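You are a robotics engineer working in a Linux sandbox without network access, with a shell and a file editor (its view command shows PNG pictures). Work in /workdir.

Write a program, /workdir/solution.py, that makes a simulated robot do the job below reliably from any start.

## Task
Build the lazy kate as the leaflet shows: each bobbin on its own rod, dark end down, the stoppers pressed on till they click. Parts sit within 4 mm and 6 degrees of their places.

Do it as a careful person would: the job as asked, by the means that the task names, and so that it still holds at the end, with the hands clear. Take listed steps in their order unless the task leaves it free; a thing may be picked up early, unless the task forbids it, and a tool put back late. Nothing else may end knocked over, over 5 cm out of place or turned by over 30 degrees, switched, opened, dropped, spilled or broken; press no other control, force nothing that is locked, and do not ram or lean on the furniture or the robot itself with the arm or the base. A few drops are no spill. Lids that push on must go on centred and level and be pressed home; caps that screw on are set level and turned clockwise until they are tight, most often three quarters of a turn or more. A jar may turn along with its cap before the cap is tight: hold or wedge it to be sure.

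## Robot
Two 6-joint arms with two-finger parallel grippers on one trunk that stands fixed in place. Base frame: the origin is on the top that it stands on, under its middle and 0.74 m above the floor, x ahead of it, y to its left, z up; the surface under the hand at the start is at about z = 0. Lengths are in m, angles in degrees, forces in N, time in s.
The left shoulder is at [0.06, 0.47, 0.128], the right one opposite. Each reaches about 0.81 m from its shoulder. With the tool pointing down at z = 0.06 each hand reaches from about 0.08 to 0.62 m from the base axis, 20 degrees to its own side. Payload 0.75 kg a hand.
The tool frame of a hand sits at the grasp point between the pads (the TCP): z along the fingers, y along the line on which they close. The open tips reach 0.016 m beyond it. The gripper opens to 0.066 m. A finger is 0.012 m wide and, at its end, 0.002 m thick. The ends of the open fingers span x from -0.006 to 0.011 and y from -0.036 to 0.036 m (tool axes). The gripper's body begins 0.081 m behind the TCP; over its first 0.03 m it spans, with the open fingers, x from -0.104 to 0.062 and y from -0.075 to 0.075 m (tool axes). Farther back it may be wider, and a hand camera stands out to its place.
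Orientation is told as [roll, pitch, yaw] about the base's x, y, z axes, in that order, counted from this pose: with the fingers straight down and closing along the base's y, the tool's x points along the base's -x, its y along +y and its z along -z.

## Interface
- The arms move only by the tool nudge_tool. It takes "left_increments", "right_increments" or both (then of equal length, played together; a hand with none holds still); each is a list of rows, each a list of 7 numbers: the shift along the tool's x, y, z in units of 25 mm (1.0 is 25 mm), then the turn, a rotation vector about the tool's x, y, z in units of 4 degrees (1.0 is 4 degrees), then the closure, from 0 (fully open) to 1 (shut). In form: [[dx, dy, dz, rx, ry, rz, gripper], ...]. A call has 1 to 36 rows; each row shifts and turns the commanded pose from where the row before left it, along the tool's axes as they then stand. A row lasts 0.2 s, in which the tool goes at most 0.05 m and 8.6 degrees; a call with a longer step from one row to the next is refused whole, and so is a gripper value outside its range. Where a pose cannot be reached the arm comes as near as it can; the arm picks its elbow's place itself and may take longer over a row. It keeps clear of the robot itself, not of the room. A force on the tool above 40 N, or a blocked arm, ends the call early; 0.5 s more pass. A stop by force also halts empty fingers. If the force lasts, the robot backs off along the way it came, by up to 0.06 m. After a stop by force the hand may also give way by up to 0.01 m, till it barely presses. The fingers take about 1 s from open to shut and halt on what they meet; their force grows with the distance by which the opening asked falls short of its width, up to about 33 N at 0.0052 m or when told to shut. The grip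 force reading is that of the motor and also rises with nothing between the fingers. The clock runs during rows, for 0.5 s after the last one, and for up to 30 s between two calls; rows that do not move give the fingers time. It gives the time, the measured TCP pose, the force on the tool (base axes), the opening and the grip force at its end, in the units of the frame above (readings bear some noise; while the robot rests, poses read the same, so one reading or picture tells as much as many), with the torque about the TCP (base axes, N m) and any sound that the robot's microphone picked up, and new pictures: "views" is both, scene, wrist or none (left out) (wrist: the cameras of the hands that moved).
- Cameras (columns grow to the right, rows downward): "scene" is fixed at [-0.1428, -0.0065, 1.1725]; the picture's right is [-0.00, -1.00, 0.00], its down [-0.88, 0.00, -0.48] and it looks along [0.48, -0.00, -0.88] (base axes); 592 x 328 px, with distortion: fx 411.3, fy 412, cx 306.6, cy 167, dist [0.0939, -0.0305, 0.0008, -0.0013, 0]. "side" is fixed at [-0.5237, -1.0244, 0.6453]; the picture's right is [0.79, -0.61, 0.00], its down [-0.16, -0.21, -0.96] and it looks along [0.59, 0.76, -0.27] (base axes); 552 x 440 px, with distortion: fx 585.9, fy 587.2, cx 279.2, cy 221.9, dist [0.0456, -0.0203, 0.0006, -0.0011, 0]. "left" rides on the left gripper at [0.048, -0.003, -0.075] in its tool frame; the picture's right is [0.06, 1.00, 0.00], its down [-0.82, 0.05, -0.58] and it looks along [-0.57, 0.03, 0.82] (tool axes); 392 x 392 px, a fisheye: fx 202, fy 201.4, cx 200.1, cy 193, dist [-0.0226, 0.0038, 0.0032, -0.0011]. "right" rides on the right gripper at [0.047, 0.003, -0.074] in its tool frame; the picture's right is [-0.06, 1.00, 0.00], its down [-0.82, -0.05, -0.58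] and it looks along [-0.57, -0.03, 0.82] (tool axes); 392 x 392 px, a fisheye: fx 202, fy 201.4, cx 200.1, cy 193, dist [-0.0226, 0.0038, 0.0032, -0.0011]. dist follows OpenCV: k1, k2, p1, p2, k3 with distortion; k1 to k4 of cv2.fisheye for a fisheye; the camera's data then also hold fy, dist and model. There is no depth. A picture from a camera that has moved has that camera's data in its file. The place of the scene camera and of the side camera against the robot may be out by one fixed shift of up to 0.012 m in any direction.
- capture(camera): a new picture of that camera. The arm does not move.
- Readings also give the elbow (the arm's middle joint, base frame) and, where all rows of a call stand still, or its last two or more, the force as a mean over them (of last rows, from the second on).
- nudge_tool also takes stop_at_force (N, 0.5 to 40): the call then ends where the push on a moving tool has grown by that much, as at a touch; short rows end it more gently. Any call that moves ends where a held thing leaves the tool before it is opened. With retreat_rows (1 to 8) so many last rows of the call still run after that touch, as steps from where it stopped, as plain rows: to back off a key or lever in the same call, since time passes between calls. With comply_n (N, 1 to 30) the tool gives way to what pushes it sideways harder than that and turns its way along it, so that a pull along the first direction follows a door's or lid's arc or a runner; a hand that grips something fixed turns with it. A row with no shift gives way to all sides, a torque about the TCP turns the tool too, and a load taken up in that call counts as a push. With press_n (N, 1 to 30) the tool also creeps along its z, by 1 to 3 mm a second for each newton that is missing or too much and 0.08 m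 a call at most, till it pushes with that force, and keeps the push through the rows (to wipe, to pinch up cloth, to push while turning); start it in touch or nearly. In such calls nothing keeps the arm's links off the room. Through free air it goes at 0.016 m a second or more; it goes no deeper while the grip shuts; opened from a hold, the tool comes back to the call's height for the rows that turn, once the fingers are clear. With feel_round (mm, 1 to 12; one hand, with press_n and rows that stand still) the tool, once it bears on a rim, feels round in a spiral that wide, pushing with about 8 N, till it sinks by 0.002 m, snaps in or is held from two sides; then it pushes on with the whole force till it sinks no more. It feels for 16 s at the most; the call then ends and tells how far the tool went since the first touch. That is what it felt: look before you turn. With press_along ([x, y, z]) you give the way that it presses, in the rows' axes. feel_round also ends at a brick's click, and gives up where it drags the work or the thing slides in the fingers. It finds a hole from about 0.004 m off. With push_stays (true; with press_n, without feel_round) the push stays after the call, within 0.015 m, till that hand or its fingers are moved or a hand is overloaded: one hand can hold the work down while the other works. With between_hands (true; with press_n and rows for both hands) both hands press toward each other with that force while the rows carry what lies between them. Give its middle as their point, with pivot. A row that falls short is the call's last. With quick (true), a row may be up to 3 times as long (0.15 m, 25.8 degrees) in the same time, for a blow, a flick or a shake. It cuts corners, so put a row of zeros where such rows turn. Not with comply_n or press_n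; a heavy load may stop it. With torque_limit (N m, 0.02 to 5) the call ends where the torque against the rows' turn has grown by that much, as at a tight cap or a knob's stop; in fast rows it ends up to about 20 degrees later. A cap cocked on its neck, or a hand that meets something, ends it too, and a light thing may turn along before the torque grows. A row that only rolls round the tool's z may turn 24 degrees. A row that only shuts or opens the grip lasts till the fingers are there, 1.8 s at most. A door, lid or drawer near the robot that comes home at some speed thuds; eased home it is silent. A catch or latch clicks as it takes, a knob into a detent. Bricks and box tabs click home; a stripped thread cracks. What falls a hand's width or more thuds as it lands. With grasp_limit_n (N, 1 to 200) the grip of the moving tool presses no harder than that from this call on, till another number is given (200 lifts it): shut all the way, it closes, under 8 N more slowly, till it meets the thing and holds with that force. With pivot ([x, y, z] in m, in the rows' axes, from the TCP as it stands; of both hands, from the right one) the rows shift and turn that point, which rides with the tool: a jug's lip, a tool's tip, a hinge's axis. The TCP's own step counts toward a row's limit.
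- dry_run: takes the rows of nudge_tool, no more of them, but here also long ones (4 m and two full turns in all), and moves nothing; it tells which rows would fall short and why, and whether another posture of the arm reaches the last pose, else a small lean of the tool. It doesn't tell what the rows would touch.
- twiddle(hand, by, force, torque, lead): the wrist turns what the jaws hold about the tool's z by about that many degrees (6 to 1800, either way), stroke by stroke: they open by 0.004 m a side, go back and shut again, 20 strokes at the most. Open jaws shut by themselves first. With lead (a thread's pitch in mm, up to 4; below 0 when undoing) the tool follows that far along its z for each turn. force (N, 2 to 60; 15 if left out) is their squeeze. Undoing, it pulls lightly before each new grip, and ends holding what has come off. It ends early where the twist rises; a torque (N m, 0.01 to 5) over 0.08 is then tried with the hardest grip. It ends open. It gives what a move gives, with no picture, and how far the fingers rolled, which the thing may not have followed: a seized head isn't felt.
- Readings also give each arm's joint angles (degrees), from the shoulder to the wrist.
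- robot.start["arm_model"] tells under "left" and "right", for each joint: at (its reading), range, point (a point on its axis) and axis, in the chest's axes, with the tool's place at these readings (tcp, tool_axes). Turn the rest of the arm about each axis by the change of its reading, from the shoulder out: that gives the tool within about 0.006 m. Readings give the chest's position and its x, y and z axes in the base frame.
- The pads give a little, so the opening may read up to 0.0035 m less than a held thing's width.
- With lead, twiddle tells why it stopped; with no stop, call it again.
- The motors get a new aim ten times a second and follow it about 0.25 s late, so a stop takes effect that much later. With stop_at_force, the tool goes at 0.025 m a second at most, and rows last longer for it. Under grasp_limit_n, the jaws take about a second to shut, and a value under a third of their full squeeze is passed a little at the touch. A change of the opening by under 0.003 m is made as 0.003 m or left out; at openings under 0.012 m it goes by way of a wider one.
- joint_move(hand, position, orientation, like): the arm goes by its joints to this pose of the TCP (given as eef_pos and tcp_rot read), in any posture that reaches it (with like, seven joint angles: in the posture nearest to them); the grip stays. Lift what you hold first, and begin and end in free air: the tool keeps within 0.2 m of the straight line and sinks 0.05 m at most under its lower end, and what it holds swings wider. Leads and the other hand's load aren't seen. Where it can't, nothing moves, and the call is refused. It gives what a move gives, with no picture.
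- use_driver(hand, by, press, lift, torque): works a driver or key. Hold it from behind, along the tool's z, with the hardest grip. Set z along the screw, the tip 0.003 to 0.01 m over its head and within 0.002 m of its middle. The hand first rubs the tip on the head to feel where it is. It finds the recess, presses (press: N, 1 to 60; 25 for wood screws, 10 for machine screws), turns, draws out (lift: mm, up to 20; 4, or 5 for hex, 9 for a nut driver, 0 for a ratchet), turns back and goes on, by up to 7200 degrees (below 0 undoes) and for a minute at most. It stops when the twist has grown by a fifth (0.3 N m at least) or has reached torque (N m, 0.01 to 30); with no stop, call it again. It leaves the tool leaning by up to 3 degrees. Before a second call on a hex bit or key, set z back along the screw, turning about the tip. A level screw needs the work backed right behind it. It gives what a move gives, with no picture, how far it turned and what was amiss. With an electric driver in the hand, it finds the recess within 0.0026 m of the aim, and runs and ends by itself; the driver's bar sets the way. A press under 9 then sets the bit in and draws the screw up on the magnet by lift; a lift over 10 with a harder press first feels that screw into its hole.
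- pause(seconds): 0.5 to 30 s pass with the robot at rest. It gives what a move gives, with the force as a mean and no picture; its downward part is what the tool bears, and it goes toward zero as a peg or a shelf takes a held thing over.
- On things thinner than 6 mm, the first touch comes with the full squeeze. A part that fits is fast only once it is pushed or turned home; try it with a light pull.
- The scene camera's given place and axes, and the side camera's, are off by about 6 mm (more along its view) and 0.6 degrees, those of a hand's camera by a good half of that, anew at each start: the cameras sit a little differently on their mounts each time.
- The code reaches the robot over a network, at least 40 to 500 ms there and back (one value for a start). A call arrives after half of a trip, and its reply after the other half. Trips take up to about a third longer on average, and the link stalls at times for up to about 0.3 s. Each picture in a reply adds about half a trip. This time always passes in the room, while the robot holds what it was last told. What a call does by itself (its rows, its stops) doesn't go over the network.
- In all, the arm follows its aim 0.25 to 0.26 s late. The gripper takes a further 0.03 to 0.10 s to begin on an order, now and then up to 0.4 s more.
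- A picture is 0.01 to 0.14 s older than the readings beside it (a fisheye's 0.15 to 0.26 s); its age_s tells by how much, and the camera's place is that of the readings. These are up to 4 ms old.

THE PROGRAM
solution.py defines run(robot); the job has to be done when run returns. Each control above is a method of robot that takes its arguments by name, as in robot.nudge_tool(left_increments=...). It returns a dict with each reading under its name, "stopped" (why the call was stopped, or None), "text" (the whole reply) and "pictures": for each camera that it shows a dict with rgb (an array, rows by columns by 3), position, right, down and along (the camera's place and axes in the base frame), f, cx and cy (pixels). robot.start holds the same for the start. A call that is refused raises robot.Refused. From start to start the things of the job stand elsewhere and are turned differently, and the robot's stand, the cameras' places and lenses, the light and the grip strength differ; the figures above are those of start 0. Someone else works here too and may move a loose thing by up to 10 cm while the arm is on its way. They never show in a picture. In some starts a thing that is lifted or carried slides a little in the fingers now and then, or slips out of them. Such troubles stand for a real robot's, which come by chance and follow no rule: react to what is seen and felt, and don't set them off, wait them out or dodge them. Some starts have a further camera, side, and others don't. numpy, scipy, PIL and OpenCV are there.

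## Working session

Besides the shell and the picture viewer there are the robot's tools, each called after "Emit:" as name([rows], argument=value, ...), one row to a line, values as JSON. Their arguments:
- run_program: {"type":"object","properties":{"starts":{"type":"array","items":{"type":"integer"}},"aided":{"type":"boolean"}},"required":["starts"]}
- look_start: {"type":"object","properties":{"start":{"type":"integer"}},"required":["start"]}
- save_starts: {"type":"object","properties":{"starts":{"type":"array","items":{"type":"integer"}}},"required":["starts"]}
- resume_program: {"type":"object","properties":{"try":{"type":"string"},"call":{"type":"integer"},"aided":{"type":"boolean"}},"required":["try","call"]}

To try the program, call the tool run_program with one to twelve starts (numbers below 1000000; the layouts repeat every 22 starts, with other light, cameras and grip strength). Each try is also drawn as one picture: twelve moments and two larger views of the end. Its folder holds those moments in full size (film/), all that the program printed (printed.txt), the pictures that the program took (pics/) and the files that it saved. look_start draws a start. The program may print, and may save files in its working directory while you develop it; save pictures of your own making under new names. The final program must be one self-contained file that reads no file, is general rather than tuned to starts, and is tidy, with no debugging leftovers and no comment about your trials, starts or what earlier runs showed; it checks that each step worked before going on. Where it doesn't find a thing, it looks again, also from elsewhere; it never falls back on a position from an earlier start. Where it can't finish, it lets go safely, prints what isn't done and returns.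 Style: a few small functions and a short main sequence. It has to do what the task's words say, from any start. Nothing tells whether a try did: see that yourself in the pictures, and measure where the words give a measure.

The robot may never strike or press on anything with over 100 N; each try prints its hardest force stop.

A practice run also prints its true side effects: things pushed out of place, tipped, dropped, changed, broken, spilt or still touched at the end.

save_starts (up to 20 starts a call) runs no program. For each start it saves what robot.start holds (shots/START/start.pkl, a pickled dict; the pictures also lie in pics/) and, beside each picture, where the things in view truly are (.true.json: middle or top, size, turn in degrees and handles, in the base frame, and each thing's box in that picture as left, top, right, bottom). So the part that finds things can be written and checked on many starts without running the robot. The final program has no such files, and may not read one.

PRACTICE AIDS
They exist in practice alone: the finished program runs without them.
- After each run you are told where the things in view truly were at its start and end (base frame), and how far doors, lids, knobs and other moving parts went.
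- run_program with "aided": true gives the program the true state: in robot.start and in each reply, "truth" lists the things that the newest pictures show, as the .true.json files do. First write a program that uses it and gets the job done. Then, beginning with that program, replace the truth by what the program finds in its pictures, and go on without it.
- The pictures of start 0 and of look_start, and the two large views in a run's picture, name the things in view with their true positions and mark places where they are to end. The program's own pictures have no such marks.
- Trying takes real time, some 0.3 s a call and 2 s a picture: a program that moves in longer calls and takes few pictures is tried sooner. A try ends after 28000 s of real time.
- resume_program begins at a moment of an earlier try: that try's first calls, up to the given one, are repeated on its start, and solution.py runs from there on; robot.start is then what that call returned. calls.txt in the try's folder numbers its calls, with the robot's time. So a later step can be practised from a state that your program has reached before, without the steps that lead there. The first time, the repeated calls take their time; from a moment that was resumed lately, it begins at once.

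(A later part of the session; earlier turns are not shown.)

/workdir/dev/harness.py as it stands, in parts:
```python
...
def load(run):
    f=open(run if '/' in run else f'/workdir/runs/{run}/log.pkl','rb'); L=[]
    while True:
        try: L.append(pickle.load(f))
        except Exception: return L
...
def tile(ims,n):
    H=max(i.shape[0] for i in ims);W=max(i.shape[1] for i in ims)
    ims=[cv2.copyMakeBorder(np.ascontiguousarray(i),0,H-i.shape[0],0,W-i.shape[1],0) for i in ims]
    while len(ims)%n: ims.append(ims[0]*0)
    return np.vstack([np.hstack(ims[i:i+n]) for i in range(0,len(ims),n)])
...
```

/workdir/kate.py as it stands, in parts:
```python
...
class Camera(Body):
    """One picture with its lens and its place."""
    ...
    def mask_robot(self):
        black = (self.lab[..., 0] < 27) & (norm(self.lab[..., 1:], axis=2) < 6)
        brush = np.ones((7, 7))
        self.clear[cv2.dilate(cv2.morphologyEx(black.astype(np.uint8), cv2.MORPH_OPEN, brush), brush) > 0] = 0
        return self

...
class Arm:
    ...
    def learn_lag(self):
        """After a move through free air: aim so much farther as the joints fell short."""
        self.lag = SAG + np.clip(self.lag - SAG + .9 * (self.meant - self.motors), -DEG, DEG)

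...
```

Emit:
run_program(starts=[2,5,10,11,12,15,16,20,13,17,27,42], aided=true)

```text
start 2: the program ran to its end; ended at 55 s after 21 calls; force stops 0; side effects: none; picture: runs/016_start2/film.png
truly, at the start (base frame, m): steel rod middle [0.365, 0.255, 0.088], turned -90.0 degrees; felt brake pad middle [0.275, 0.24, 0.021], turned -90.0 degrees; spinning bobbin middle [0.392, -0.246, 0.059], turned -54.0 degrees; steel rod middle [0.365, 0.31, 0.088], turned -90.0 degrees; felt brake pad middle [0.275, 0.308, 0.021], turned -90.0 degrees; spinning bobbin middle [0.144, -0.186, 0.05], turned -140.0 degrees; steel rod middle [0.365, 0.365, 0.088], turned -90.0 degrees; felt brake pad middle [0.275, 0.376, 0.021], turned -90.0 degrees; spinning bobbin middle [0.469, -0.071, 0.054], turned 142.0 degrees; wooden stopper middle [0.137, 0.118, 0.013], turned 120.0 degrees; wooden stopper middle [0.184, -0.074, 0.013], turned 88.0 degrees; wooden stopper middle [0.103, 0.04, 0.013], turned 2.0 degrees; napkin basket middle [0.32, -0.56, 0.025], turned -90.0 degrees; leaflet middle [0.521, 0.065, 0.473], turned -89.0 degrees; lazy kate base middle [0.325, 0.07, 0.024], turned -90.0 degrees; lazy kate board middle [0.325, 0.07, 0.016], turned -90.0 degrees
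truly, at the end (base frame, m): steel rod middle [0.365, 0.255, 0.088], turned -90.0 degrees; felt brake pad middle [0.275, 0.24, 0.021], turned -90.0 degrees; spinning bobbin middle [0.392, -0.246, 0.059], turned -54.0 degrees; steel rod middle [0.365, 0.31, 0.088], turned -90.0 degrees; felt brake pad middle [0.275, 0.308, 0.021], turned -90.0 degrees; spinning bobbin middle [0.144, -0.186, 0.05], turned -140.0 degrees; steel rod middle [0.365, 0.365, 0.088], turned -90.0 degrees; felt brake pad middle [0.275, 0.376, 0.021], turned -90.0 degrees; spinning bobbin middle [0.469, -0.071, 0.054], turned 142.0 degrees; wooden stopper middle [0.137, 0.118, 0.013], turned 120.0 degrees; wooden stopper middle [0.184, -0.074, 0.013], turned 88.0 degrees; wooden stopper middle [0.103, 0.04, 0.013], turned 2.0 degrees; napkin basket middle [0.32, -0.56, 0.025], turned -90.0 degrees; lazy kate board middle [0.325, 0.07, 0.016], turned -90.0 degrees; lazy kate base middle [0.325, 0.07, 0.024], turned -90.0 degrees; yellow t-shirt middle [0.324, 0.734, 0.039], its own corners (two of the hem, then the upper outer ends) [[0.265, 0.728, 0.006], [0.306, 0.733, 0.005], [0.361, 0.636, 0.005], [0.278, 0.81, 0.005]], the middle of its top edge [0.417, 0.727, 0.005], 20% lying open
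['1335 0.71', '584 0.78', '1022 0.66', '820 0.71', '1117 0.61', '342 0.69', '779 0.64']
wall 42 s: per call 0.02, per sim s 0.64, per picture 0.64; pictures 9

start 5: the program ran to its end; ended at 57 s after 21 calls; force stops 0; side effects: none; picture: runs/016_start5/film.png
truly, at the start (base frame, m): steel rod middle [0.365, 0.255, 0.088], turned -90.0 degrees; felt brake pad middle [0.275, 0.24, 0.021], turned -90.0 degrees; spinning bobbin middle [0.401, -0.339, 0.026], turned -12.0 degrees; steel rod middle [0.365, 0.31, 0.088], turned -90.0 degrees; felt brake pad middle [0.275, 0.308, 0.021], turned -90.0 degrees; spinning bobbin middle [0.288, -0.122, 0.059], turned -69.0 degrees; steel rod middle [0.365, 0.365, 0.088], turned -90.0 degrees; felt brake pad middle [0.275, 0.376, 0.021], turned -90.0 degrees; spinning bobbin middle [0.436, 0.02, 0.059], turned -102.0 degrees; wooden stopper middle [0.16, 0.15, 0.013], turned -19.0 degrees; wooden stopper middle [0.213, 0.079, 0.022], turned -54.0 degrees; wooden stopper middle [0.152, -0.072, 0.013], turned 21.0 degrees; napkin basket middle [0.32, -0.56, 0.025], turned -90.0 degrees; leaflet middle [0.519, 0.065, 0.473], turned -89.0 degrees; yellow t-shirt middle [0.324, 0.734, 0.039], its own corners (two of the hem, then the upper outer ends) [[0.265, 0.728, 0.006], [0.306, 0.733, 0.005], [0.361, 0.636, 0.005], [0.278, 0.81, 0.005]], the middle of its top edge [0.417, 0.727, 0.005], 20% lying open
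truly, at the end (base frame, m): steel rod middle [0.365, 0.255, 0.088], turned -90.0 degrees; felt brake pad middle [0.275, 0.24, 0.021], turned -90.0 degrees; spinning bobbin middle [0.401, -0.339, 0.026], turned -12.0 degrees; steel rod middle [0.365, 0.31, 0.088], turned -90.0 degrees; felt brake pad middle [0.275, 0.308, 0.021], turned -90.0 degrees; spinning bobbin middle [0.288, -0.122, 0.059], turned -69.0 degrees; steel rod middle [0.365, 0.365, 0.088], turned -90.0 degrees; felt brake pad middle [0.275, 0.376, 0.021], turned -90.0 degrees; spinning bobbin middle [0.436, 0.02, 0.059], turned -102.0 degrees; wooden stopper middle [0.16, 0.15, 0.013], turned -19.0 degrees; wooden stopper middle [0.213, 0.079, 0.022], turned -54.0 degrees; wooden stopper middle [0.152, -0.072, 0.013], turned 21.0 degrees; napkin basket middle [0.32, -0.56, 0.025], turned -90.0 degrees; lazy kate board middle [0.325, 0.07, 0.016], turned -90.0 degrees; lazy kate base middle [0.325, 0.07, 0.024], turned -90.0 degrees; yellow t-shirt middle [0.324, 0.734, 0.039], its own corners (two of the hem, then the upper outer ends) [[0.265, 0.728, 0.006], [0.306, 0.733, 0.005], [0.361, 0.636, 0.005], [0.278, 0.81, 0.005]], the middle of its top edge [0.417, 0.727, 0.005], 20% lying open
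['1418 0.73', '584 0.81', '1010 0.76', '823 0.78', '1115 0.64', '350 0.72', '805 0.67']
wall 41 s: per call 0.20, per sim s 0.57, per picture 0.49; pictures 9

start 10: the program ran to its end; ended at 56 s after 21 calls; force stops 0; side effects: none; picture: runs/016_start10/film.png
truly, at the start (base frame, m): steel rod middle [0.365, 0.255, 0.088], turned -90.0 degrees; felt brake pad middle [0.275, 0.24, 0.021], turned -90.0 degrees; spinning bobbin middle [0.383, -0.299, 0.054], turned 124.0 degrees; steel rod middle [0.365, 0.31, 0.088], turned -90.0 degrees; felt brake pad middle [0.275, 0.308, 0.021], turned -90.0 degrees; spinning bobbin middle [0.229, -0.13, 0.059], turned 70.0 degrees; steel rod middle [0.365, 0.365, 0.088], turned -90.0 degrees; felt brake pad middle [0.275, 0.376, 0.021], turned -90.0 degrees; spinning bobbin middle [0.471, -0.012, 0.054], turned 8.0 degrees; wooden stopper middle [0.151, 0.136, 0.012], turned -156.0 degrees; wooden stopper middle [0.118, 0.048, 0.013], turned -155.0 degrees; wooden stopper middle [0.245, -0.049, 0.022], turned -81.0 degrees; napkin basket middle [0.32, -0.56, 0.025], turned -90.0 degrees; leaflet middle [0.519, 0.062, 0.473], turned -89.0 degrees; lazy kate base middle [0.325, 0.07, 0.024], turned -90.0 degrees; lazy kate board middle [0.325, 0.07, 0.016], turned -90.0 degrees
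truly, at the end (base frame, m): steel rod middle [0.365, 0.255, 0.088], turned -90.0 degrees; felt brake pad middle [0.275, 0.24, 0.021], turned -90.0 degrees; spinning bobbin middle [0.383, -0.299, 0.054], turned 124.0 degrees; steel rod middle [0.365, 0.31, 0.088], turned -90.0 degrees; felt brake pad middle [0.275, 0.308, 0.021], turned -90.0 degrees; spinning bobbin middle [0.229, -0.13, 0.059], turned 70.0 degrees; steel rod middle [0.365, 0.365, 0.088], turned -90.0 degrees; felt brake pad middle [0.275, 0.376, 0.021], turned -90.0 degrees; spinning bobbin middle [0.471, -0.012, 0.054], turned 8.0 degrees; wooden stopper middle [0.151, 0.136, 0.012], turned -156.0 degrees; wooden stopper middle [0.118, 0.048, 0.013], turned -155.0 degrees; wooden stopper middle [0.245, -0.049, 0.022], turned -81.0 degrees; napkin basket middle [0.32, -0.56, 0.025], turned -90.0 degrees; lazy kate board middle [0.325, 0.07, 0.016], turned -90.0 degrees; lazy kate base middle [0.325, 0.07, 0.024], turned -90.0 degrees; yellow t-shirt middle [0.324, 0.734, 0.039], its own corners (two of the hem, then the upper outer ends) [[0.265, 0.728, 0.006], [0.306, 0.733, 0.005], [0.361, 0.636, 0.005], [0.278, 0.81, 0.005]], the middle of its top edge [0.417, 0.727, 0.005], 20% lying open
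['1544 0.68', '582 0.81', '1002 0.74', '804 0.75', '1115 0.65', '333 0.75', '763 0.67']
wall 43 s: per call -0.13, per sim s 0.69, per picture 0.70; pictures 9

start 11: the program ran to its end; ended at 57 s after 21 calls; force stops 0; side effects: none; picture: runs/016_start11/film.png
truly, at the start (base frame, m): steel rod middle [0.365, 0.255, 0.088], turned -90.0 degrees; felt brake pad middle [0.275, 0.24, 0.021], turned -90.0 degrees; spinning bobbin middle [0.344, -0.34, 0.05], turned -116.0 degrees; steel rod middle [0.365, 0.31, 0.088], turned -90.0 degrees; felt brake pad middle [0.275, 0.308, 0.021], turned -90.0 degrees; spinning bobbin middle [0.118, -0.161, 0.05], turned 17.0 degrees; steel rod middle [0.365, 0.365, 0.088], turned -90.0 degrees; felt brake pad middle [0.275, 0.376, 0.021], turned -90.0 degrees; spinning bobbin middle [0.463, -0.056, 0.055], turned 136.0 degrees; wooden stopper middle [0.158, 0.141, 0.013], turned -169.0 degrees; wooden stopper middle [0.144, -0.046, 0.013], turned 142.0 degrees; wooden stopper middle [0.155, 0.054, 0.013], turned 2.0 degrees; napkin basket middle [0.32, -0.56, 0.025], turned -90.0 degrees; leaflet middle [0.519, 0.065, 0.473], turned -91.0 degrees; lazy kate base middle [0.325, 0.07, 0.024], turned -90.0 degrees; lazy kate board middle [0.325, 0.07, 0.016], turned -90.0 degrees
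truly, at the end (base frame, m): steel rod middle [0.365, 0.255, 0.088], turned -90.0 degrees; felt brake pad middle [0.275, 0.24, 0.021], turned -90.0 degrees; spinning bobbin middle [0.344, -0.34, 0.05], turned -116.0 degrees; steel rod middle [0.365, 0.31, 0.088], turned -90.0 degrees; felt brake pad middle [0.275, 0.308, 0.021], turned -90.0 degrees; spinning bobbin middle [0.118, -0.161, 0.05], turned 17.0 degrees; steel rod middle [0.365, 0.365, 0.088], turned -90.0 degrees; felt brake pad middle [0.275, 0.376, 0.021], turned -90.0 degrees; spinning bobbin middle [0.463, -0.056, 0.055], turned 136.0 degrees; wooden stopper middle [0.158, 0.141, 0.013], turned -169.0 degrees; wooden stopper middle [0.144, -0.046, 0.013], turned 142.0 degrees; wooden stopper middle [0.155, 0.054, 0.013], turned 2.0 degrees; napkin basket middle [0.32, -0.56, 0.025], turned -90.0 degrees; lazy kate board middle [0.325, 0.07, 0.016], turned -90.0 degrees; lazy kate base middle [0.325, 0.07, 0.024], turned -90.0 degrees; yellow t-shirt middle [0.324, 0.734, 0.039], its own corners (two of the hem, then the upper outer ends) [[0.265, 0.728, 0.006], [0.306, 0.733, 0.005], [0.361, 0.636, 0.005], [0.278, 0.81, 0.005]], the middle of its top edge [0.417, 0.727, 0.005], 20% lying open
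['1245 0.75', '565 0.80', '989 0.68', '776 0.72', '1120 0.71', '352 0.86', '794 0.71']
wall 42 s: per call 0.09, per sim s 0.62, per picture 0.58; pictures 9

start 12: the program ran to its end; ended at 58 s after 21 calls; force stops 0; side effects: none; picture: runs/016_start12/film.png
truly, at the start (base frame, m): steel rod middle [0.365, 0.255, 0.088], turned -90.0 degrees; felt brake pad middle [0.275, 0.24, 0.021], turned -90.0 degrees; spinning bobbin middle [0.447, -0.295, 0.054], turned -140.0 degrees; steel rod middle [0.365, 0.31, 0.088], turned -90.0 degrees; felt brake pad middle [0.275, 0.308, 0.021], turned -90.0 degrees; spinning bobbin middle [0.234, -0.132, 0.059], turned 1.0 degrees; steel rod middle [0.365, 0.365, 0.088], turned -90.0 degrees; felt brake pad middle [0.275, 0.376, 0.021], turned -90.0 degrees; spinning bobbin middle [0.401, -0.151, 0.059], turned -171.0 degrees; wooden stopper middle [0.14, 0.141, 0.013], turned 84.0 degrees; wooden stopper middle [0.152, 0.028, 0.013], turned -80.0 degrees; wooden stopper middle [0.249, 0.086, 0.022], turned -161.0 degrees; napkin basket middle [0.32, -0.56, 0.025], turned -90.0 degrees; leaflet middle [0.529, 0.08, 0.473], turned -90.0 degrees; lazy kate base middle [0.325, 0.07, 0.024], turned -90.0 degrees; lazy kate board middle [0.325, 0.07, 0.016], turned -90.0 degrees
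truly, at the end (base frame, m): steel rod middle [0.365, 0.255, 0.088], turned -90.0 degrees; felt brake pad middle [0.275, 0.24, 0.021], turned -90.0 degrees; spinning bobbin middle [0.447, -0.295, 0.054], turned -140.0 degrees; steel rod middle [0.365, 0.31, 0.088], turned -90.0 degrees; felt brake pad middle [0.275, 0.308, 0.021], turned -90.0 degrees; spinning bobbin middle [0.234, -0.132, 0.059], turned 1.0 degrees; steel rod middle [0.365, 0.365, 0.088], turned -90.0 degrees; felt brake pad middle [0.275, 0.376, 0.021], turned -90.0 degrees; spinning bobbin middle [0.401, -0.151, 0.059], turned -171.0 degrees; wooden stopper middle [0.14, 0.141, 0.013], turned 84.0 degrees; wooden stopper middle [0.152, 0.028, 0.013], turned -80.0 degrees; wooden stopper middle [0.249, 0.086, 0.022], turned -161.0 degrees; napkin basket middle [0.32, -0.56, 0.025], turned -90.0 degrees; lazy kate board middle [0.325, 0.07, 0.016], turned -90.0 degrees; lazy kate base middle [0.325, 0.07, 0.024], turned -90.0 degrees; yellow t-shirt middle [0.324, 0.734, 0.039], its own corners (two of the hem, then the upper outer ends) [[0.265, 0.728, 0.006], [0.306, 0.733, 0.005], [0.361, 0.636, 0.005], [0.278, 0.81, 0.005]], the middle of its top edge [0.417, 0.727, 0.005], 20% lying open
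['1387 0.77', '543 0.80', '1002 0.77', '754 0.77', '1117 0.69', '341 0.78', '806 0.72']
wall 41 s: per call 0.19, per sim s 0.56, per picture 0.50; pictures 9

start 15: the program ran to its end; ended at 64 s after 21 calls; force stops 0; side effects: none; picture: runs/016_start15/film.png
truly, at the start (base frame, m): steel rod middle [0.365, 0.255, 0.088], turned -90.0 degrees; felt brake pad middle [0.275, 0.24, 0.021], turned -90.0 degrees; spinning bobbin middle [0.422, -0.221, 0.059], turned -2.0 degrees; steel rod middle [0.365, 0.31, 0.088], turned -90.0 degrees; felt brake pad middle [0.275, 0.308, 0.021], turned -90.0 degrees; spinning bobbin middle [0.246, -0.148, 0.059], turned 16.0 degrees; steel rod middle [0.365, 0.365, 0.088], turned -90.0 degrees; felt brake pad middle [0.275, 0.376, 0.021], turned -90.0 degrees; spinning bobbin middle [0.419, -0.138, 0.059], turned -33.0 degrees; wooden stopper middle [0.137, 0.147, 0.013], turned 91.0 degrees; wooden stopper middle [0.143, -0.01, 0.013], turned -141.0 degrees; wooden stopper middle [0.335, -0.143, 0.022], turned 20.0 degrees; napkin basket middle [0.32, -0.56, 0.025], turned -90.0 degrees; leaflet middle [0.531, 0.055, 0.473], turned -91.0 degrees; lazy kate base middle [0.325, 0.07, 0.024], turned -90.0 degrees; lazy kate board middle [0.325, 0.07, 0.016], turned -90.0 degrees
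truly, at the end (base frame, m): steel rod middle [0.365, 0.255, 0.088], turned -90.0 degrees; felt brake pad middle [0.275, 0.24, 0.021], turned -90.0 degrees; spinning bobbin middle [0.422, -0.221, 0.059], turned -2.0 degrees; steel rod middle [0.365, 0.31, 0.088], turned -90.0 degrees; felt brake pad middle [0.275, 0.308, 0.021], turned -90.0 degrees; spinning bobbin middle [0.246, -0.148, 0.059], turned 16.0 degrees; steel rod middle [0.365, 0.365, 0.088], turned -90.0 degrees; felt brake pad middle [0.275, 0.376, 0.021], turned -90.0 degrees; spinning bobbin middle [0.419, -0.138, 0.059], turned -33.0 degrees; wooden stopper middle [0.137, 0.147, 0.013], turned 91.0 degrees; wooden stopper middle [0.143, -0.01, 0.013], turned -141.0 degrees; wooden stopper middle [0.335, -0.143, 0.022], turned 20.0 degrees; napkin basket middle [0.32, -0.56, 0.025], turned -90.0 degrees; lazy kate board middle [0.325, 0.07, 0.016], turned -90.0 degrees; lazy kate base middle [0.325, 0.07, 0.024], turned -90.0 degrees; yellow t-shirt middle [0.324, 0.734, 0.039], its own corners (two of the hem, then the upper outer ends) [[0.265, 0.728, 0.006], [0.306, 0.733, 0.005], [0.361, 0.636, 0.005], [0.278, 0.81, 0.005]], the middle of its top edge [0.417, 0.727, 0.005], 20% lying open
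['1418 0.70', '566 0.79', '1000 0.72', '745 0.72', '1112 0.64', '344 0.75', '775 0.65']
wall 46 s: per call -0.02, per sim s 0.63, per picture 0.73; pictures 9

start 16: the program ran to its end; ended at 58 s after 21 calls; force stops 0; side effects: none; picture: runs/016_start16/film.png
truly, at the start (base frame, m): steel rod middle [0.365, 0.205, 0.088], turned -90.0 degrees; felt brake pad middle [0.275, 0.19, 0.021], turned -90.0 degrees; spinning bobbin middle [0.371, -0.347, 0.05], turned 138.0 degrees; steel rod middle [0.365, 0.26, 0.088], turned -90.0 degrees; felt brake pad middle [0.275, 0.258, 0.021], turned -90.0 degrees; spinning bobbin middle [0.228, -0.237, 0.059], turned 30.0 degrees; steel rod middle [0.365, 0.315, 0.088], turned -90.0 degrees; felt brake pad middle [0.275, 0.326, 0.021], turned -90.0 degrees; spinning bobbin middle [0.47, 0.075, 0.054], turned 128.0 degrees; wooden stopper middle [0.149, 0.083, 0.013], turned 155.0 degrees; wooden stopper middle [0.136, -0.08, 0.013], turned 135.0 degrees; wooden stopper middle [0.158, -0.023, 0.013], turned 90.0 degrees; lazy kate base middle [0.325, 0.02, 0.024], turned -90.0 degrees; lazy kate board middle [0.325, 0.02, 0.016], turned -90.0 degrees; leaflet middle [0.519, 0.02, 0.473], turned -89.0 degrees; yellow t-shirt middle [0.324, 0.684, 0.039], its own corners (two of the hem, then the upper outer ends) [[0.265, 0.677, 0.006], [0.306, 0.683, 0.005], [0.362, 0.586, 0.005], [0.278, 0.76, 0.005]], the middle of its top edge [0.417, 0.677, 0.005], 20% lying open
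truly, at the end (base frame, m): steel rod middle [0.365, 0.205, 0.088], turned -90.0 degrees; felt brake pad middle [0.275, 0.19, 0.021], turned -90.0 degrees; spinning bobbin middle [0.371, -0.347, 0.05], turned 138.0 degrees; steel rod middle [0.365, 0.26, 0.088], turned -90.0 degrees; felt brake pad middle [0.275, 0.258, 0.021], turned -90.0 degrees; spinning bobbin middle [0.228, -0.237, 0.059], turned 30.0 degrees; steel rod middle [0.365, 0.315, 0.088], turned -90.0 degrees; felt brake pad middle [0.275, 0.326, 0.021], turned -90.0 degrees; spinning bobbin middle [0.47, 0.075, 0.054], turned 128.0 degrees; wooden stopper middle [0.149, 0.083, 0.013], turned 155.0 degrees; wooden stopper middle [0.136, -0.08, 0.013], turned 135.0 degrees; wooden stopper middle [0.158, -0.023, 0.013], turned 90.0 degrees; napkin basket middle [0.32, -0.61, 0.025], turned -90.0 degrees; yellow t-shirt middle [0.324, 0.684, 0.039], its own corners (two of the hem, then the upper outer ends) [[0.265, 0.677, 0.006], [0.306, 0.683, 0.005], [0.362, 0.586, 0.005], [0.278, 0.76, 0.005]], the middle of its top edge [0.417, 0.677, 0.005], 20% lying open; shirt basket middle [0.32, 0.682, 0.025], turned -90.0 degrees; lazy kate board middle [0.325, 0.02, 0.016], turned -90.0 degrees
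['1686 0.60', '723 0.73', '983 0.69', '937 0.70', '1100 0.59', '370 0.63', '763 0.65']
wall 44 s: per call -0.07, per sim s 0.67, per picture 0.68; pictures 9

start 20: the program ran to its end; ended at 59 s after 21 calls; force stops 0; side effects: none; picture: runs/016_start20/film.png
truly, at the start (base frame, m): steel rod middle [0.365, 0.255, 0.088], turned -90.0 degrees; felt brake pad middle [0.275, 0.24, 0.021], turned -90.0 degrees; spinning bobbin middle [0.452, -0.178, 0.058], turned 86.0 degrees; steel rod middle [0.365, 0.31, 0.088], turned -90.0 degrees; felt brake pad middle [0.275, 0.308, 0.021], turned -90.0 degrees; spinning bobbin middle [0.144, -0.172, 0.026], turned -77.0 degrees; steel rod middle [0.365, 0.365, 0.088], turned -90.0 degrees; felt brake pad middle [0.275, 0.376, 0.021], turned -90.0 degrees; spinning bobbin middle [0.436, 0.063, 0.059], turned -29.0 degrees; wooden stopper middle [0.177, 0.157, 0.013], turned -3.0 degrees; wooden stopper middle [0.148, -0.007, 0.013], turned -154.0 degrees; wooden stopper middle [0.347, -0.153, 0.022], turned 171.0 degrees; napkin basket middle [0.32, -0.56, 0.025], turned -90.0 degrees; leaflet middle [0.526, 0.093, 0.473], turned -90.0 degrees; lazy kate base middle [0.325, 0.07, 0.024], turned -90.0 degrees; lazy kate board middle [0.325, 0.07, 0.016], turned -90.0 degrees
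truly, at the end (base frame, m): steel rod middle [0.365, 0.255, 0.088], turned -90.0 degrees; felt brake pad middle [0.275, 0.24, 0.021], turned -90.0 degrees; spinning bobbin middle [0.452, -0.178, 0.058], turned 86.0 degrees; steel rod middle [0.365, 0.31, 0.088], turned -90.0 degrees; felt brake pad middle [0.275, 0.308, 0.021], turned -90.0 degrees; spinning bobbin middle [0.144, -0.172, 0.026], turned -77.0 degrees; steel rod middle [0.365, 0.365, 0.088], turned -90.0 degrees; felt brake pad middle [0.275, 0.376, 0.021], turned -90.0 degrees; spinning bobbin middle [0.436, 0.063, 0.059], turned -29.0 degrees; wooden stopper middle [0.177, 0.157, 0.013], turned -3.0 degrees; wooden stopper middle [0.148, -0.007, 0.013], turned -154.0 degrees; wooden stopper middle [0.347, -0.153, 0.022], turned 171.0 degrees; napkin basket middle [0.32, -0.56, 0.025], turned -90.0 degrees; lazy kate board middle [0.325, 0.07, 0.016], turned -90.0 degrees; lazy kate base middle [0.325, 0.07, 0.024], turned -90.0 degrees; leaflet middle [0.526, 0.093, 0.473], turned -90.0 degrees
['1698 0.65', '543 0.81', '988 0.72', '747 0.74', '1114 0.65', '330 0.72', '743 0.66']
wall 42 s: per call 0.20, per sim s 0.57, per picture 0.51; pictures 9

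start 13: the program ran to its end; ended at 56 s after 21 calls; force stops 0; side effects: none; picture: runs/016_start13/film.png
truly, at the start (base frame, m): steel rod middle [0.365, 0.255, 0.088], turned -90.0 degrees; felt brake pad middle [0.275, 0.24, 0.021], turned -90.0 degrees; spinning bobbin middle [0.357, -0.255, 0.059], turned -132.0 degrees; steel rod middle [0.365, 0.31, 0.088], turned -90.0 degrees; felt brake pad middle [0.275, 0.308, 0.021], turned -90.0 degrees; spinning bobbin middle [0.12, -0.083, 0.05], turned 161.0 degrees; steel rod middle [0.365, 0.365, 0.088], turned -90.0 degrees; felt brake pad middle [0.275, 0.376, 0.021], turned -90.0 degrees; spinning bobbin middle [0.451, -0.142, 0.058], turned -113.0 degrees; wooden stopper middle [0.087, 0.114, 0.013], turned 90.0 degrees; wooden stopper middle [0.191, 0.016, 0.013], turned -89.0 degrees; wooden stopper middle [0.126, 0.027, 0.013], turned 136.0 degrees; napkin basket middle [0.32, -0.56, 0.025], turned -90.0 degrees; leaflet middle [0.522, 0.059, 0.473], turned -88.0 degrees; lazy kate base middle [0.325, 0.07, 0.024], turned -90.0 degrees; lazy kate board middle [0.325, 0.07, 0.016], turned -90.0 degrees
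truly, at the end (base frame, m): steel rod middle [0.365, 0.255, 0.088], turned -90.0 degrees; felt brake pad middle [0.275, 0.24, 0.021], turned -90.0 degrees; spinning bobbin middle [0.357, -0.255, 0.059], turned -132.0 degrees; steel rod middle [0.365, 0.31, 0.088], turned -90.0 degrees; felt brake pad middle [0.275, 0.308, 0.021], turned -90.0 degrees; spinning bobbin middle [0.12, -0.083, 0.05], turned 161.0 degrees; steel rod middle [0.365, 0.365, 0.088], turned -90.0 degrees; felt brake pad middle [0.275, 0.376, 0.021], turned -90.0 degrees; spinning bobbin middle [0.451, -0.142, 0.058], turned -113.0 degrees; wooden stopper middle [0.087, 0.114, 0.013], turned 90.0 degrees; wooden stopper middle [0.191, 0.016, 0.013], turned -89.0 degrees; wooden stopper middle [0.126, 0.027, 0.013], turned 136.0 degrees; napkin basket middle [0.32, -0.56, 0.025], turned -90.0 degrees; lazy kate board middle [0.325, 0.07, 0.016], turned -90.0 degrees; lazy kate base middle [0.325, 0.07, 0.024], turned -90.0 degrees; yellow t-shirt middle [0.324, 0.734, 0.039], its own corners (two of the hem, then the upper outer ends) [[0.265, 0.728, 0.006], [0.306, 0.733, 0.005], [0.361, 0.636, 0.005], [0.278, 0.81, 0.005]], the middle of its top edge [0.417, 0.727, 0.005], 20% lying open
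['1638 0.63', '578 0.79', '1016 0.69', '829 0.70', '1121 0.67', '345 0.74', '791 0.68']
wall 41 s: per call 0.08, per sim s 0.62, per picture 0.55; pictures 9

start 17: the program ran to its end; ended at 61 s after 21 calls; force stops 0; side effects: none; picture: runs/016_start17/film.png
truly, at the start (base frame, m): steel rod middle [0.365, 0.255, 0.088], turned -90.0 degrees; felt brake pad middle [0.275, 0.24, 0.021], turned -90.0 degrees; spinning bobbin middle [0.384, -0.305, 0.05], turned 104.0 degrees; steel rod middle [0.365, 0.31, 0.088], turned -90.0 degrees; felt brake pad middle [0.275, 0.308, 0.021], turned -90.0 degrees; spinning bobbin middle [0.245, -0.159, 0.059], turned -45.0 degrees; steel rod middle [0.365, 0.365, 0.088], turned -90.0 degrees; felt brake pad middle [0.275, 0.376, 0.021], turned -90.0 degrees; spinning bobbin middle [0.437, -0.025, 0.059], turned 153.0 degrees; wooden stopper middle [0.23, 0.147, 0.022], turned 75.0 degrees; wooden stopper middle [0.156, 0.094, 0.013], turned 92.0 degrees; wooden stopper middle [0.231, -0.05, 0.022], turned 67.0 degrees; lazy kate base middle [0.325, 0.07, 0.024], turned -90.0 degrees; lazy kate board middle [0.325, 0.07, 0.016], turned -90.0 degrees; leaflet middle [0.525, 0.07, 0.473], turned -90.0 degrees; yellow t-shirt middle [0.324, 0.734, 0.039], its own corners (two of the hem, then the upper outer ends) [[0.265, 0.727, 0.006], [0.306, 0.733, 0.005], [0.362, 0.636, 0.005], [0.278, 0.81, 0.005]], the middle of its top edge [0.417, 0.727, 0.005], 20% lying open
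truly, at the end (base frame, m): steel rod middle [0.365, 0.255, 0.088], turned -90.0 degrees; felt brake pad middle [0.275, 0.24, 0.021], turned -90.0 degrees; spinning bobbin middle [0.384, -0.305, 0.05], turned 104.0 degrees; steel rod middle [0.365, 0.31, 0.088], turned -90.0 degrees; felt brake pad middle [0.275, 0.308, 0.021], turned -90.0 degrees; spinning bobbin middle [0.245, -0.159, 0.059], turned -45.0 degrees; steel rod middle [0.365, 0.365, 0.088], turned -90.0 degrees; felt brake pad middle [0.275, 0.376, 0.021], turned -90.0 degrees; spinning bobbin middle [0.437, -0.025, 0.059], turned 153.0 degrees; wooden stopper middle [0.23, 0.147, 0.022], turned 75.0 degrees; wooden stopper middle [0.156, 0.094, 0.013], turned 92.0 degrees; wooden stopper middle [0.231, -0.05, 0.022], turned 67.0 degrees; napkin basket middle [0.32, -0.56, 0.025], turned -90.0 degrees; lazy kate board middle [0.325, 0.07, 0.016], turned -90.0 degrees; lazy kate base middle [0.325, 0.07, 0.024], turned -90.0 degrees; yellow t-shirt middle [0.324, 0.734, 0.039], its own corners (two of the hem, then the upper outer ends) [[0.265, 0.727, 0.006], [0.306, 0.733, 0.005], [0.362, 0.636, 0.005], [0.278, 0.81, 0.005]], the middle of its top edge [0.417, 0.727, 0.005], 20% lying open
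['1384 0.69', '559 0.77', '988 0.66', '777 0.70', '1107 0.67', '318 0.79', '751 0.67']
wall 45 s: per call 0.01, per sim s 0.63, per picture 0.74; pictures 9

start 27: the program ran to its end; ended at 57 s after 21 calls; force stops 0; side effects: none; picture: runs/016_start27/film.png
truly, at the start (base frame, m): steel rod middle [0.365, 0.255, 0.088], turned -90.0 degrees; felt brake pad middle [0.275, 0.24, 0.021], turned -90.0 degrees; spinning bobbin middle [0.401, -0.339, 0.026], turned -12.0 degrees; steel rod middle [0.365, 0.31, 0.088], turned -90.0 degrees; felt brake pad middle [0.275, 0.308, 0.021], turned -90.0 degrees; spinning bobbin middle [0.288, -0.122, 0.059], turned -69.0 degrees; steel rod middle [0.365, 0.365, 0.088], turned -90.0 degrees; felt brake pad middle [0.275, 0.376, 0.021], turned -90.0 degrees; spinning bobbin middle [0.436, 0.02, 0.059], turned -102.0 degrees; wooden stopper middle [0.16, 0.15, 0.013], turned -19.0 degrees; wooden stopper middle [0.213, 0.079, 0.022], turned -54.0 degrees; wooden stopper middle [0.152, -0.072, 0.013], turned 21.0 degrees; napkin basket middle [0.32, -0.56, 0.025], turned -90.0 degrees; yellow t-shirt middle [0.324, 0.734, 0.039], its own corners (two of the hem, then the upper outer ends) [[0.265, 0.728, 0.006], [0.306, 0.733, 0.005], [0.361, 0.636, 0.005], [0.278, 0.81, 0.005]], the middle of its top edge [0.417, 0.727, 0.005], 20% lying open; shirt basket middle [0.32, 0.732, 0.025], turned -90.0 degrees; leaflet middle [0.519, 0.065, 0.473], turned -89.0 degrees
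truly, at the end (base frame, m): steel rod middle [0.365, 0.255, 0.088], turned -90.0 degrees; felt brake pad middle [0.275, 0.24, 0.021], turned -90.0 degrees; spinning bobbin middle [0.401, -0.339, 0.026], turned -12.0 degrees; steel rod middle [0.365, 0.31, 0.088], turned -90.0 degrees; felt brake pad middle [0.275, 0.308, 0.021], turned -90.0 degrees; spinning bobbin middle [0.288, -0.122, 0.059], turned -69.0 degrees; steel rod middle [0.365, 0.365, 0.088], turned -90.0 degrees; felt brake pad middle [0.275, 0.376, 0.021], turned -90.0 degrees; spinning bobbin middle [0.436, 0.02, 0.059], turned -102.0 degrees; wooden stopper middle [0.16, 0.15, 0.013], turned -19.0 degrees; wooden stopper middle [0.213, 0.079, 0.022], turned -54.0 degrees; wooden stopper middle [0.152, -0.072, 0.013], turned 21.0 degrees; napkin basket middle [0.32, -0.56, 0.025], turned -90.0 degrees; lazy kate board middle [0.325, 0.07, 0.016], turned -90.0 degrees; lazy kate base middle [0.325, 0.07, 0.024], turned -90.0 degrees; yellow t-shirt middle [0.324, 0.734, 0.039], its own corners (two of the hem, then the upper outer ends) [[0.265, 0.728, 0.006], [0.306, 0.733, 0.005], [0.361, 0.636, 0.005], [0.278, 0.81, 0.005]], the middle of its top edge [0.417, 0.727, 0.005], 20% lying open
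['1642 0.67', '597 0.83', '1013 0.77', '820 0.79', '1139 0.63', '349 0.70', '785 0.63']
wall 44 s: per call -0.06, per sim s 0.67, per picture 0.77; pictures 9

start 42: the program ran to its end; ended at 61 s after 21 calls; force stops 0; side effects: none; picture: runs/016_start42/film.png
truly, at the start (base frame, m): steel rod middle [0.365, 0.255, 0.088], turned -90.0 degrees; felt brake pad middle [0.275, 0.24, 0.021], turned -90.0 degrees; spinning bobbin middle [0.452, -0.178, 0.058], turned 86.0 degrees; steel rod middle [0.365, 0.31, 0.088], turned -90.0 degrees; felt brake pad middle [0.275, 0.308, 0.021], turned -90.0 degrees; spinning bobbin middle [0.144, -0.172, 0.026], turned -77.0 degrees; steel rod middle [0.365, 0.365, 0.088], turned -90.0 degrees; felt brake pad middle [0.275, 0.376, 0.021], turned -90.0 degrees; spinning bobbin middle [0.436, 0.063, 0.059], turned -29.0 degrees; wooden stopper middle [0.177, 0.157, 0.013], turned -3.0 degrees; wooden stopper middle [0.148, -0.007, 0.013], turned -154.0 degrees; wooden stopper middle [0.347, -0.153, 0.022], turned 171.0 degrees; napkin basket middle [0.32, -0.56, 0.025], turned -90.0 degrees; leaflet middle [0.526, 0.093, 0.473], turned -90.0 degrees; lazy kate base middle [0.325, 0.07, 0.024], turned -90.0 degrees; lazy kate board middle [0.325, 0.07, 0.016], turned -90.0 degrees
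truly, at the end (base frame, m): steel rod middle [0.365, 0.255, 0.088], turned -90.0 degrees; felt brake pad middle [0.275, 0.24, 0.021], turned -90.0 degrees; spinning bobbin middle [0.452, -0.178, 0.058], turned 86.0 degrees; steel rod middle [0.365, 0.31, 0.088], turned -90.0 degrees; felt brake pad middle [0.275, 0.308, 0.021], turned -90.0 degrees; spinning bobbin middle [0.144, -0.172, 0.026], turned -77.0 degrees; steel rod middle [0.365, 0.365, 0.088], turned -90.0 degrees; felt brake pad middle [0.275, 0.376, 0.021], turned -90.0 degrees; spinning bobbin middle [0.436, 0.063, 0.059], turned -29.0 degrees; wooden stopper middle [0.177, 0.157, 0.013], turned -3.0 degrees; wooden stopper middle [0.148, -0.007, 0.013], turned -154.0 degrees; wooden stopper middle [0.347, -0.153, 0.022], turned 171.0 degrees; napkin basket middle [0.32, -0.56, 0.025], turned -90.0 degrees; lazy kate board middle [0.325, 0.07, 0.016], turned -90.0 degrees; lazy kate base middle [0.325, 0.07, 0.024], turned -90.0 degrees; leaflet middle [0.526, 0.093, 0.473], turned -90.0 degrees
['1355 0.72', '577 0.80', '1007 0.71', '803 0.74', '1118 0.61', '332 0.71', '790 0.65']
wall 44 s: per call 0.21, per sim s 0.58, per picture 0.51; pictures 9
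```

```bash
cd /workdir
cd dev; cat > det.py <<'E'
from shim import *
import glob
def views(S):
    board,truth,keep=pickle.load(open(f'/workdir/runs/016_start{S}/views.pkl','rb')); cams=[]
    for hand,pose,pic,_ in keep:
        c=Camera(pic).mask_robot()
        if pose is not None: c.place=pose
        cams.append(c)
    return board,truth,cams
STARTS=[2,5,10,11,12,15,16,20,13,17,27,42]
if __name__=='__main__':
    ims=[]
    for S in (15,20):
        b,t,cams=views(S); ims+=[(c.rgb[...,::-1]*255).astype(np.uint8) for i,c in enumerate(cams) if i!=2]
    cv2.imwrite('/workdir/v/a.png',tile(ims,4))
E
python3 det.py
```

```text
(no output)
```

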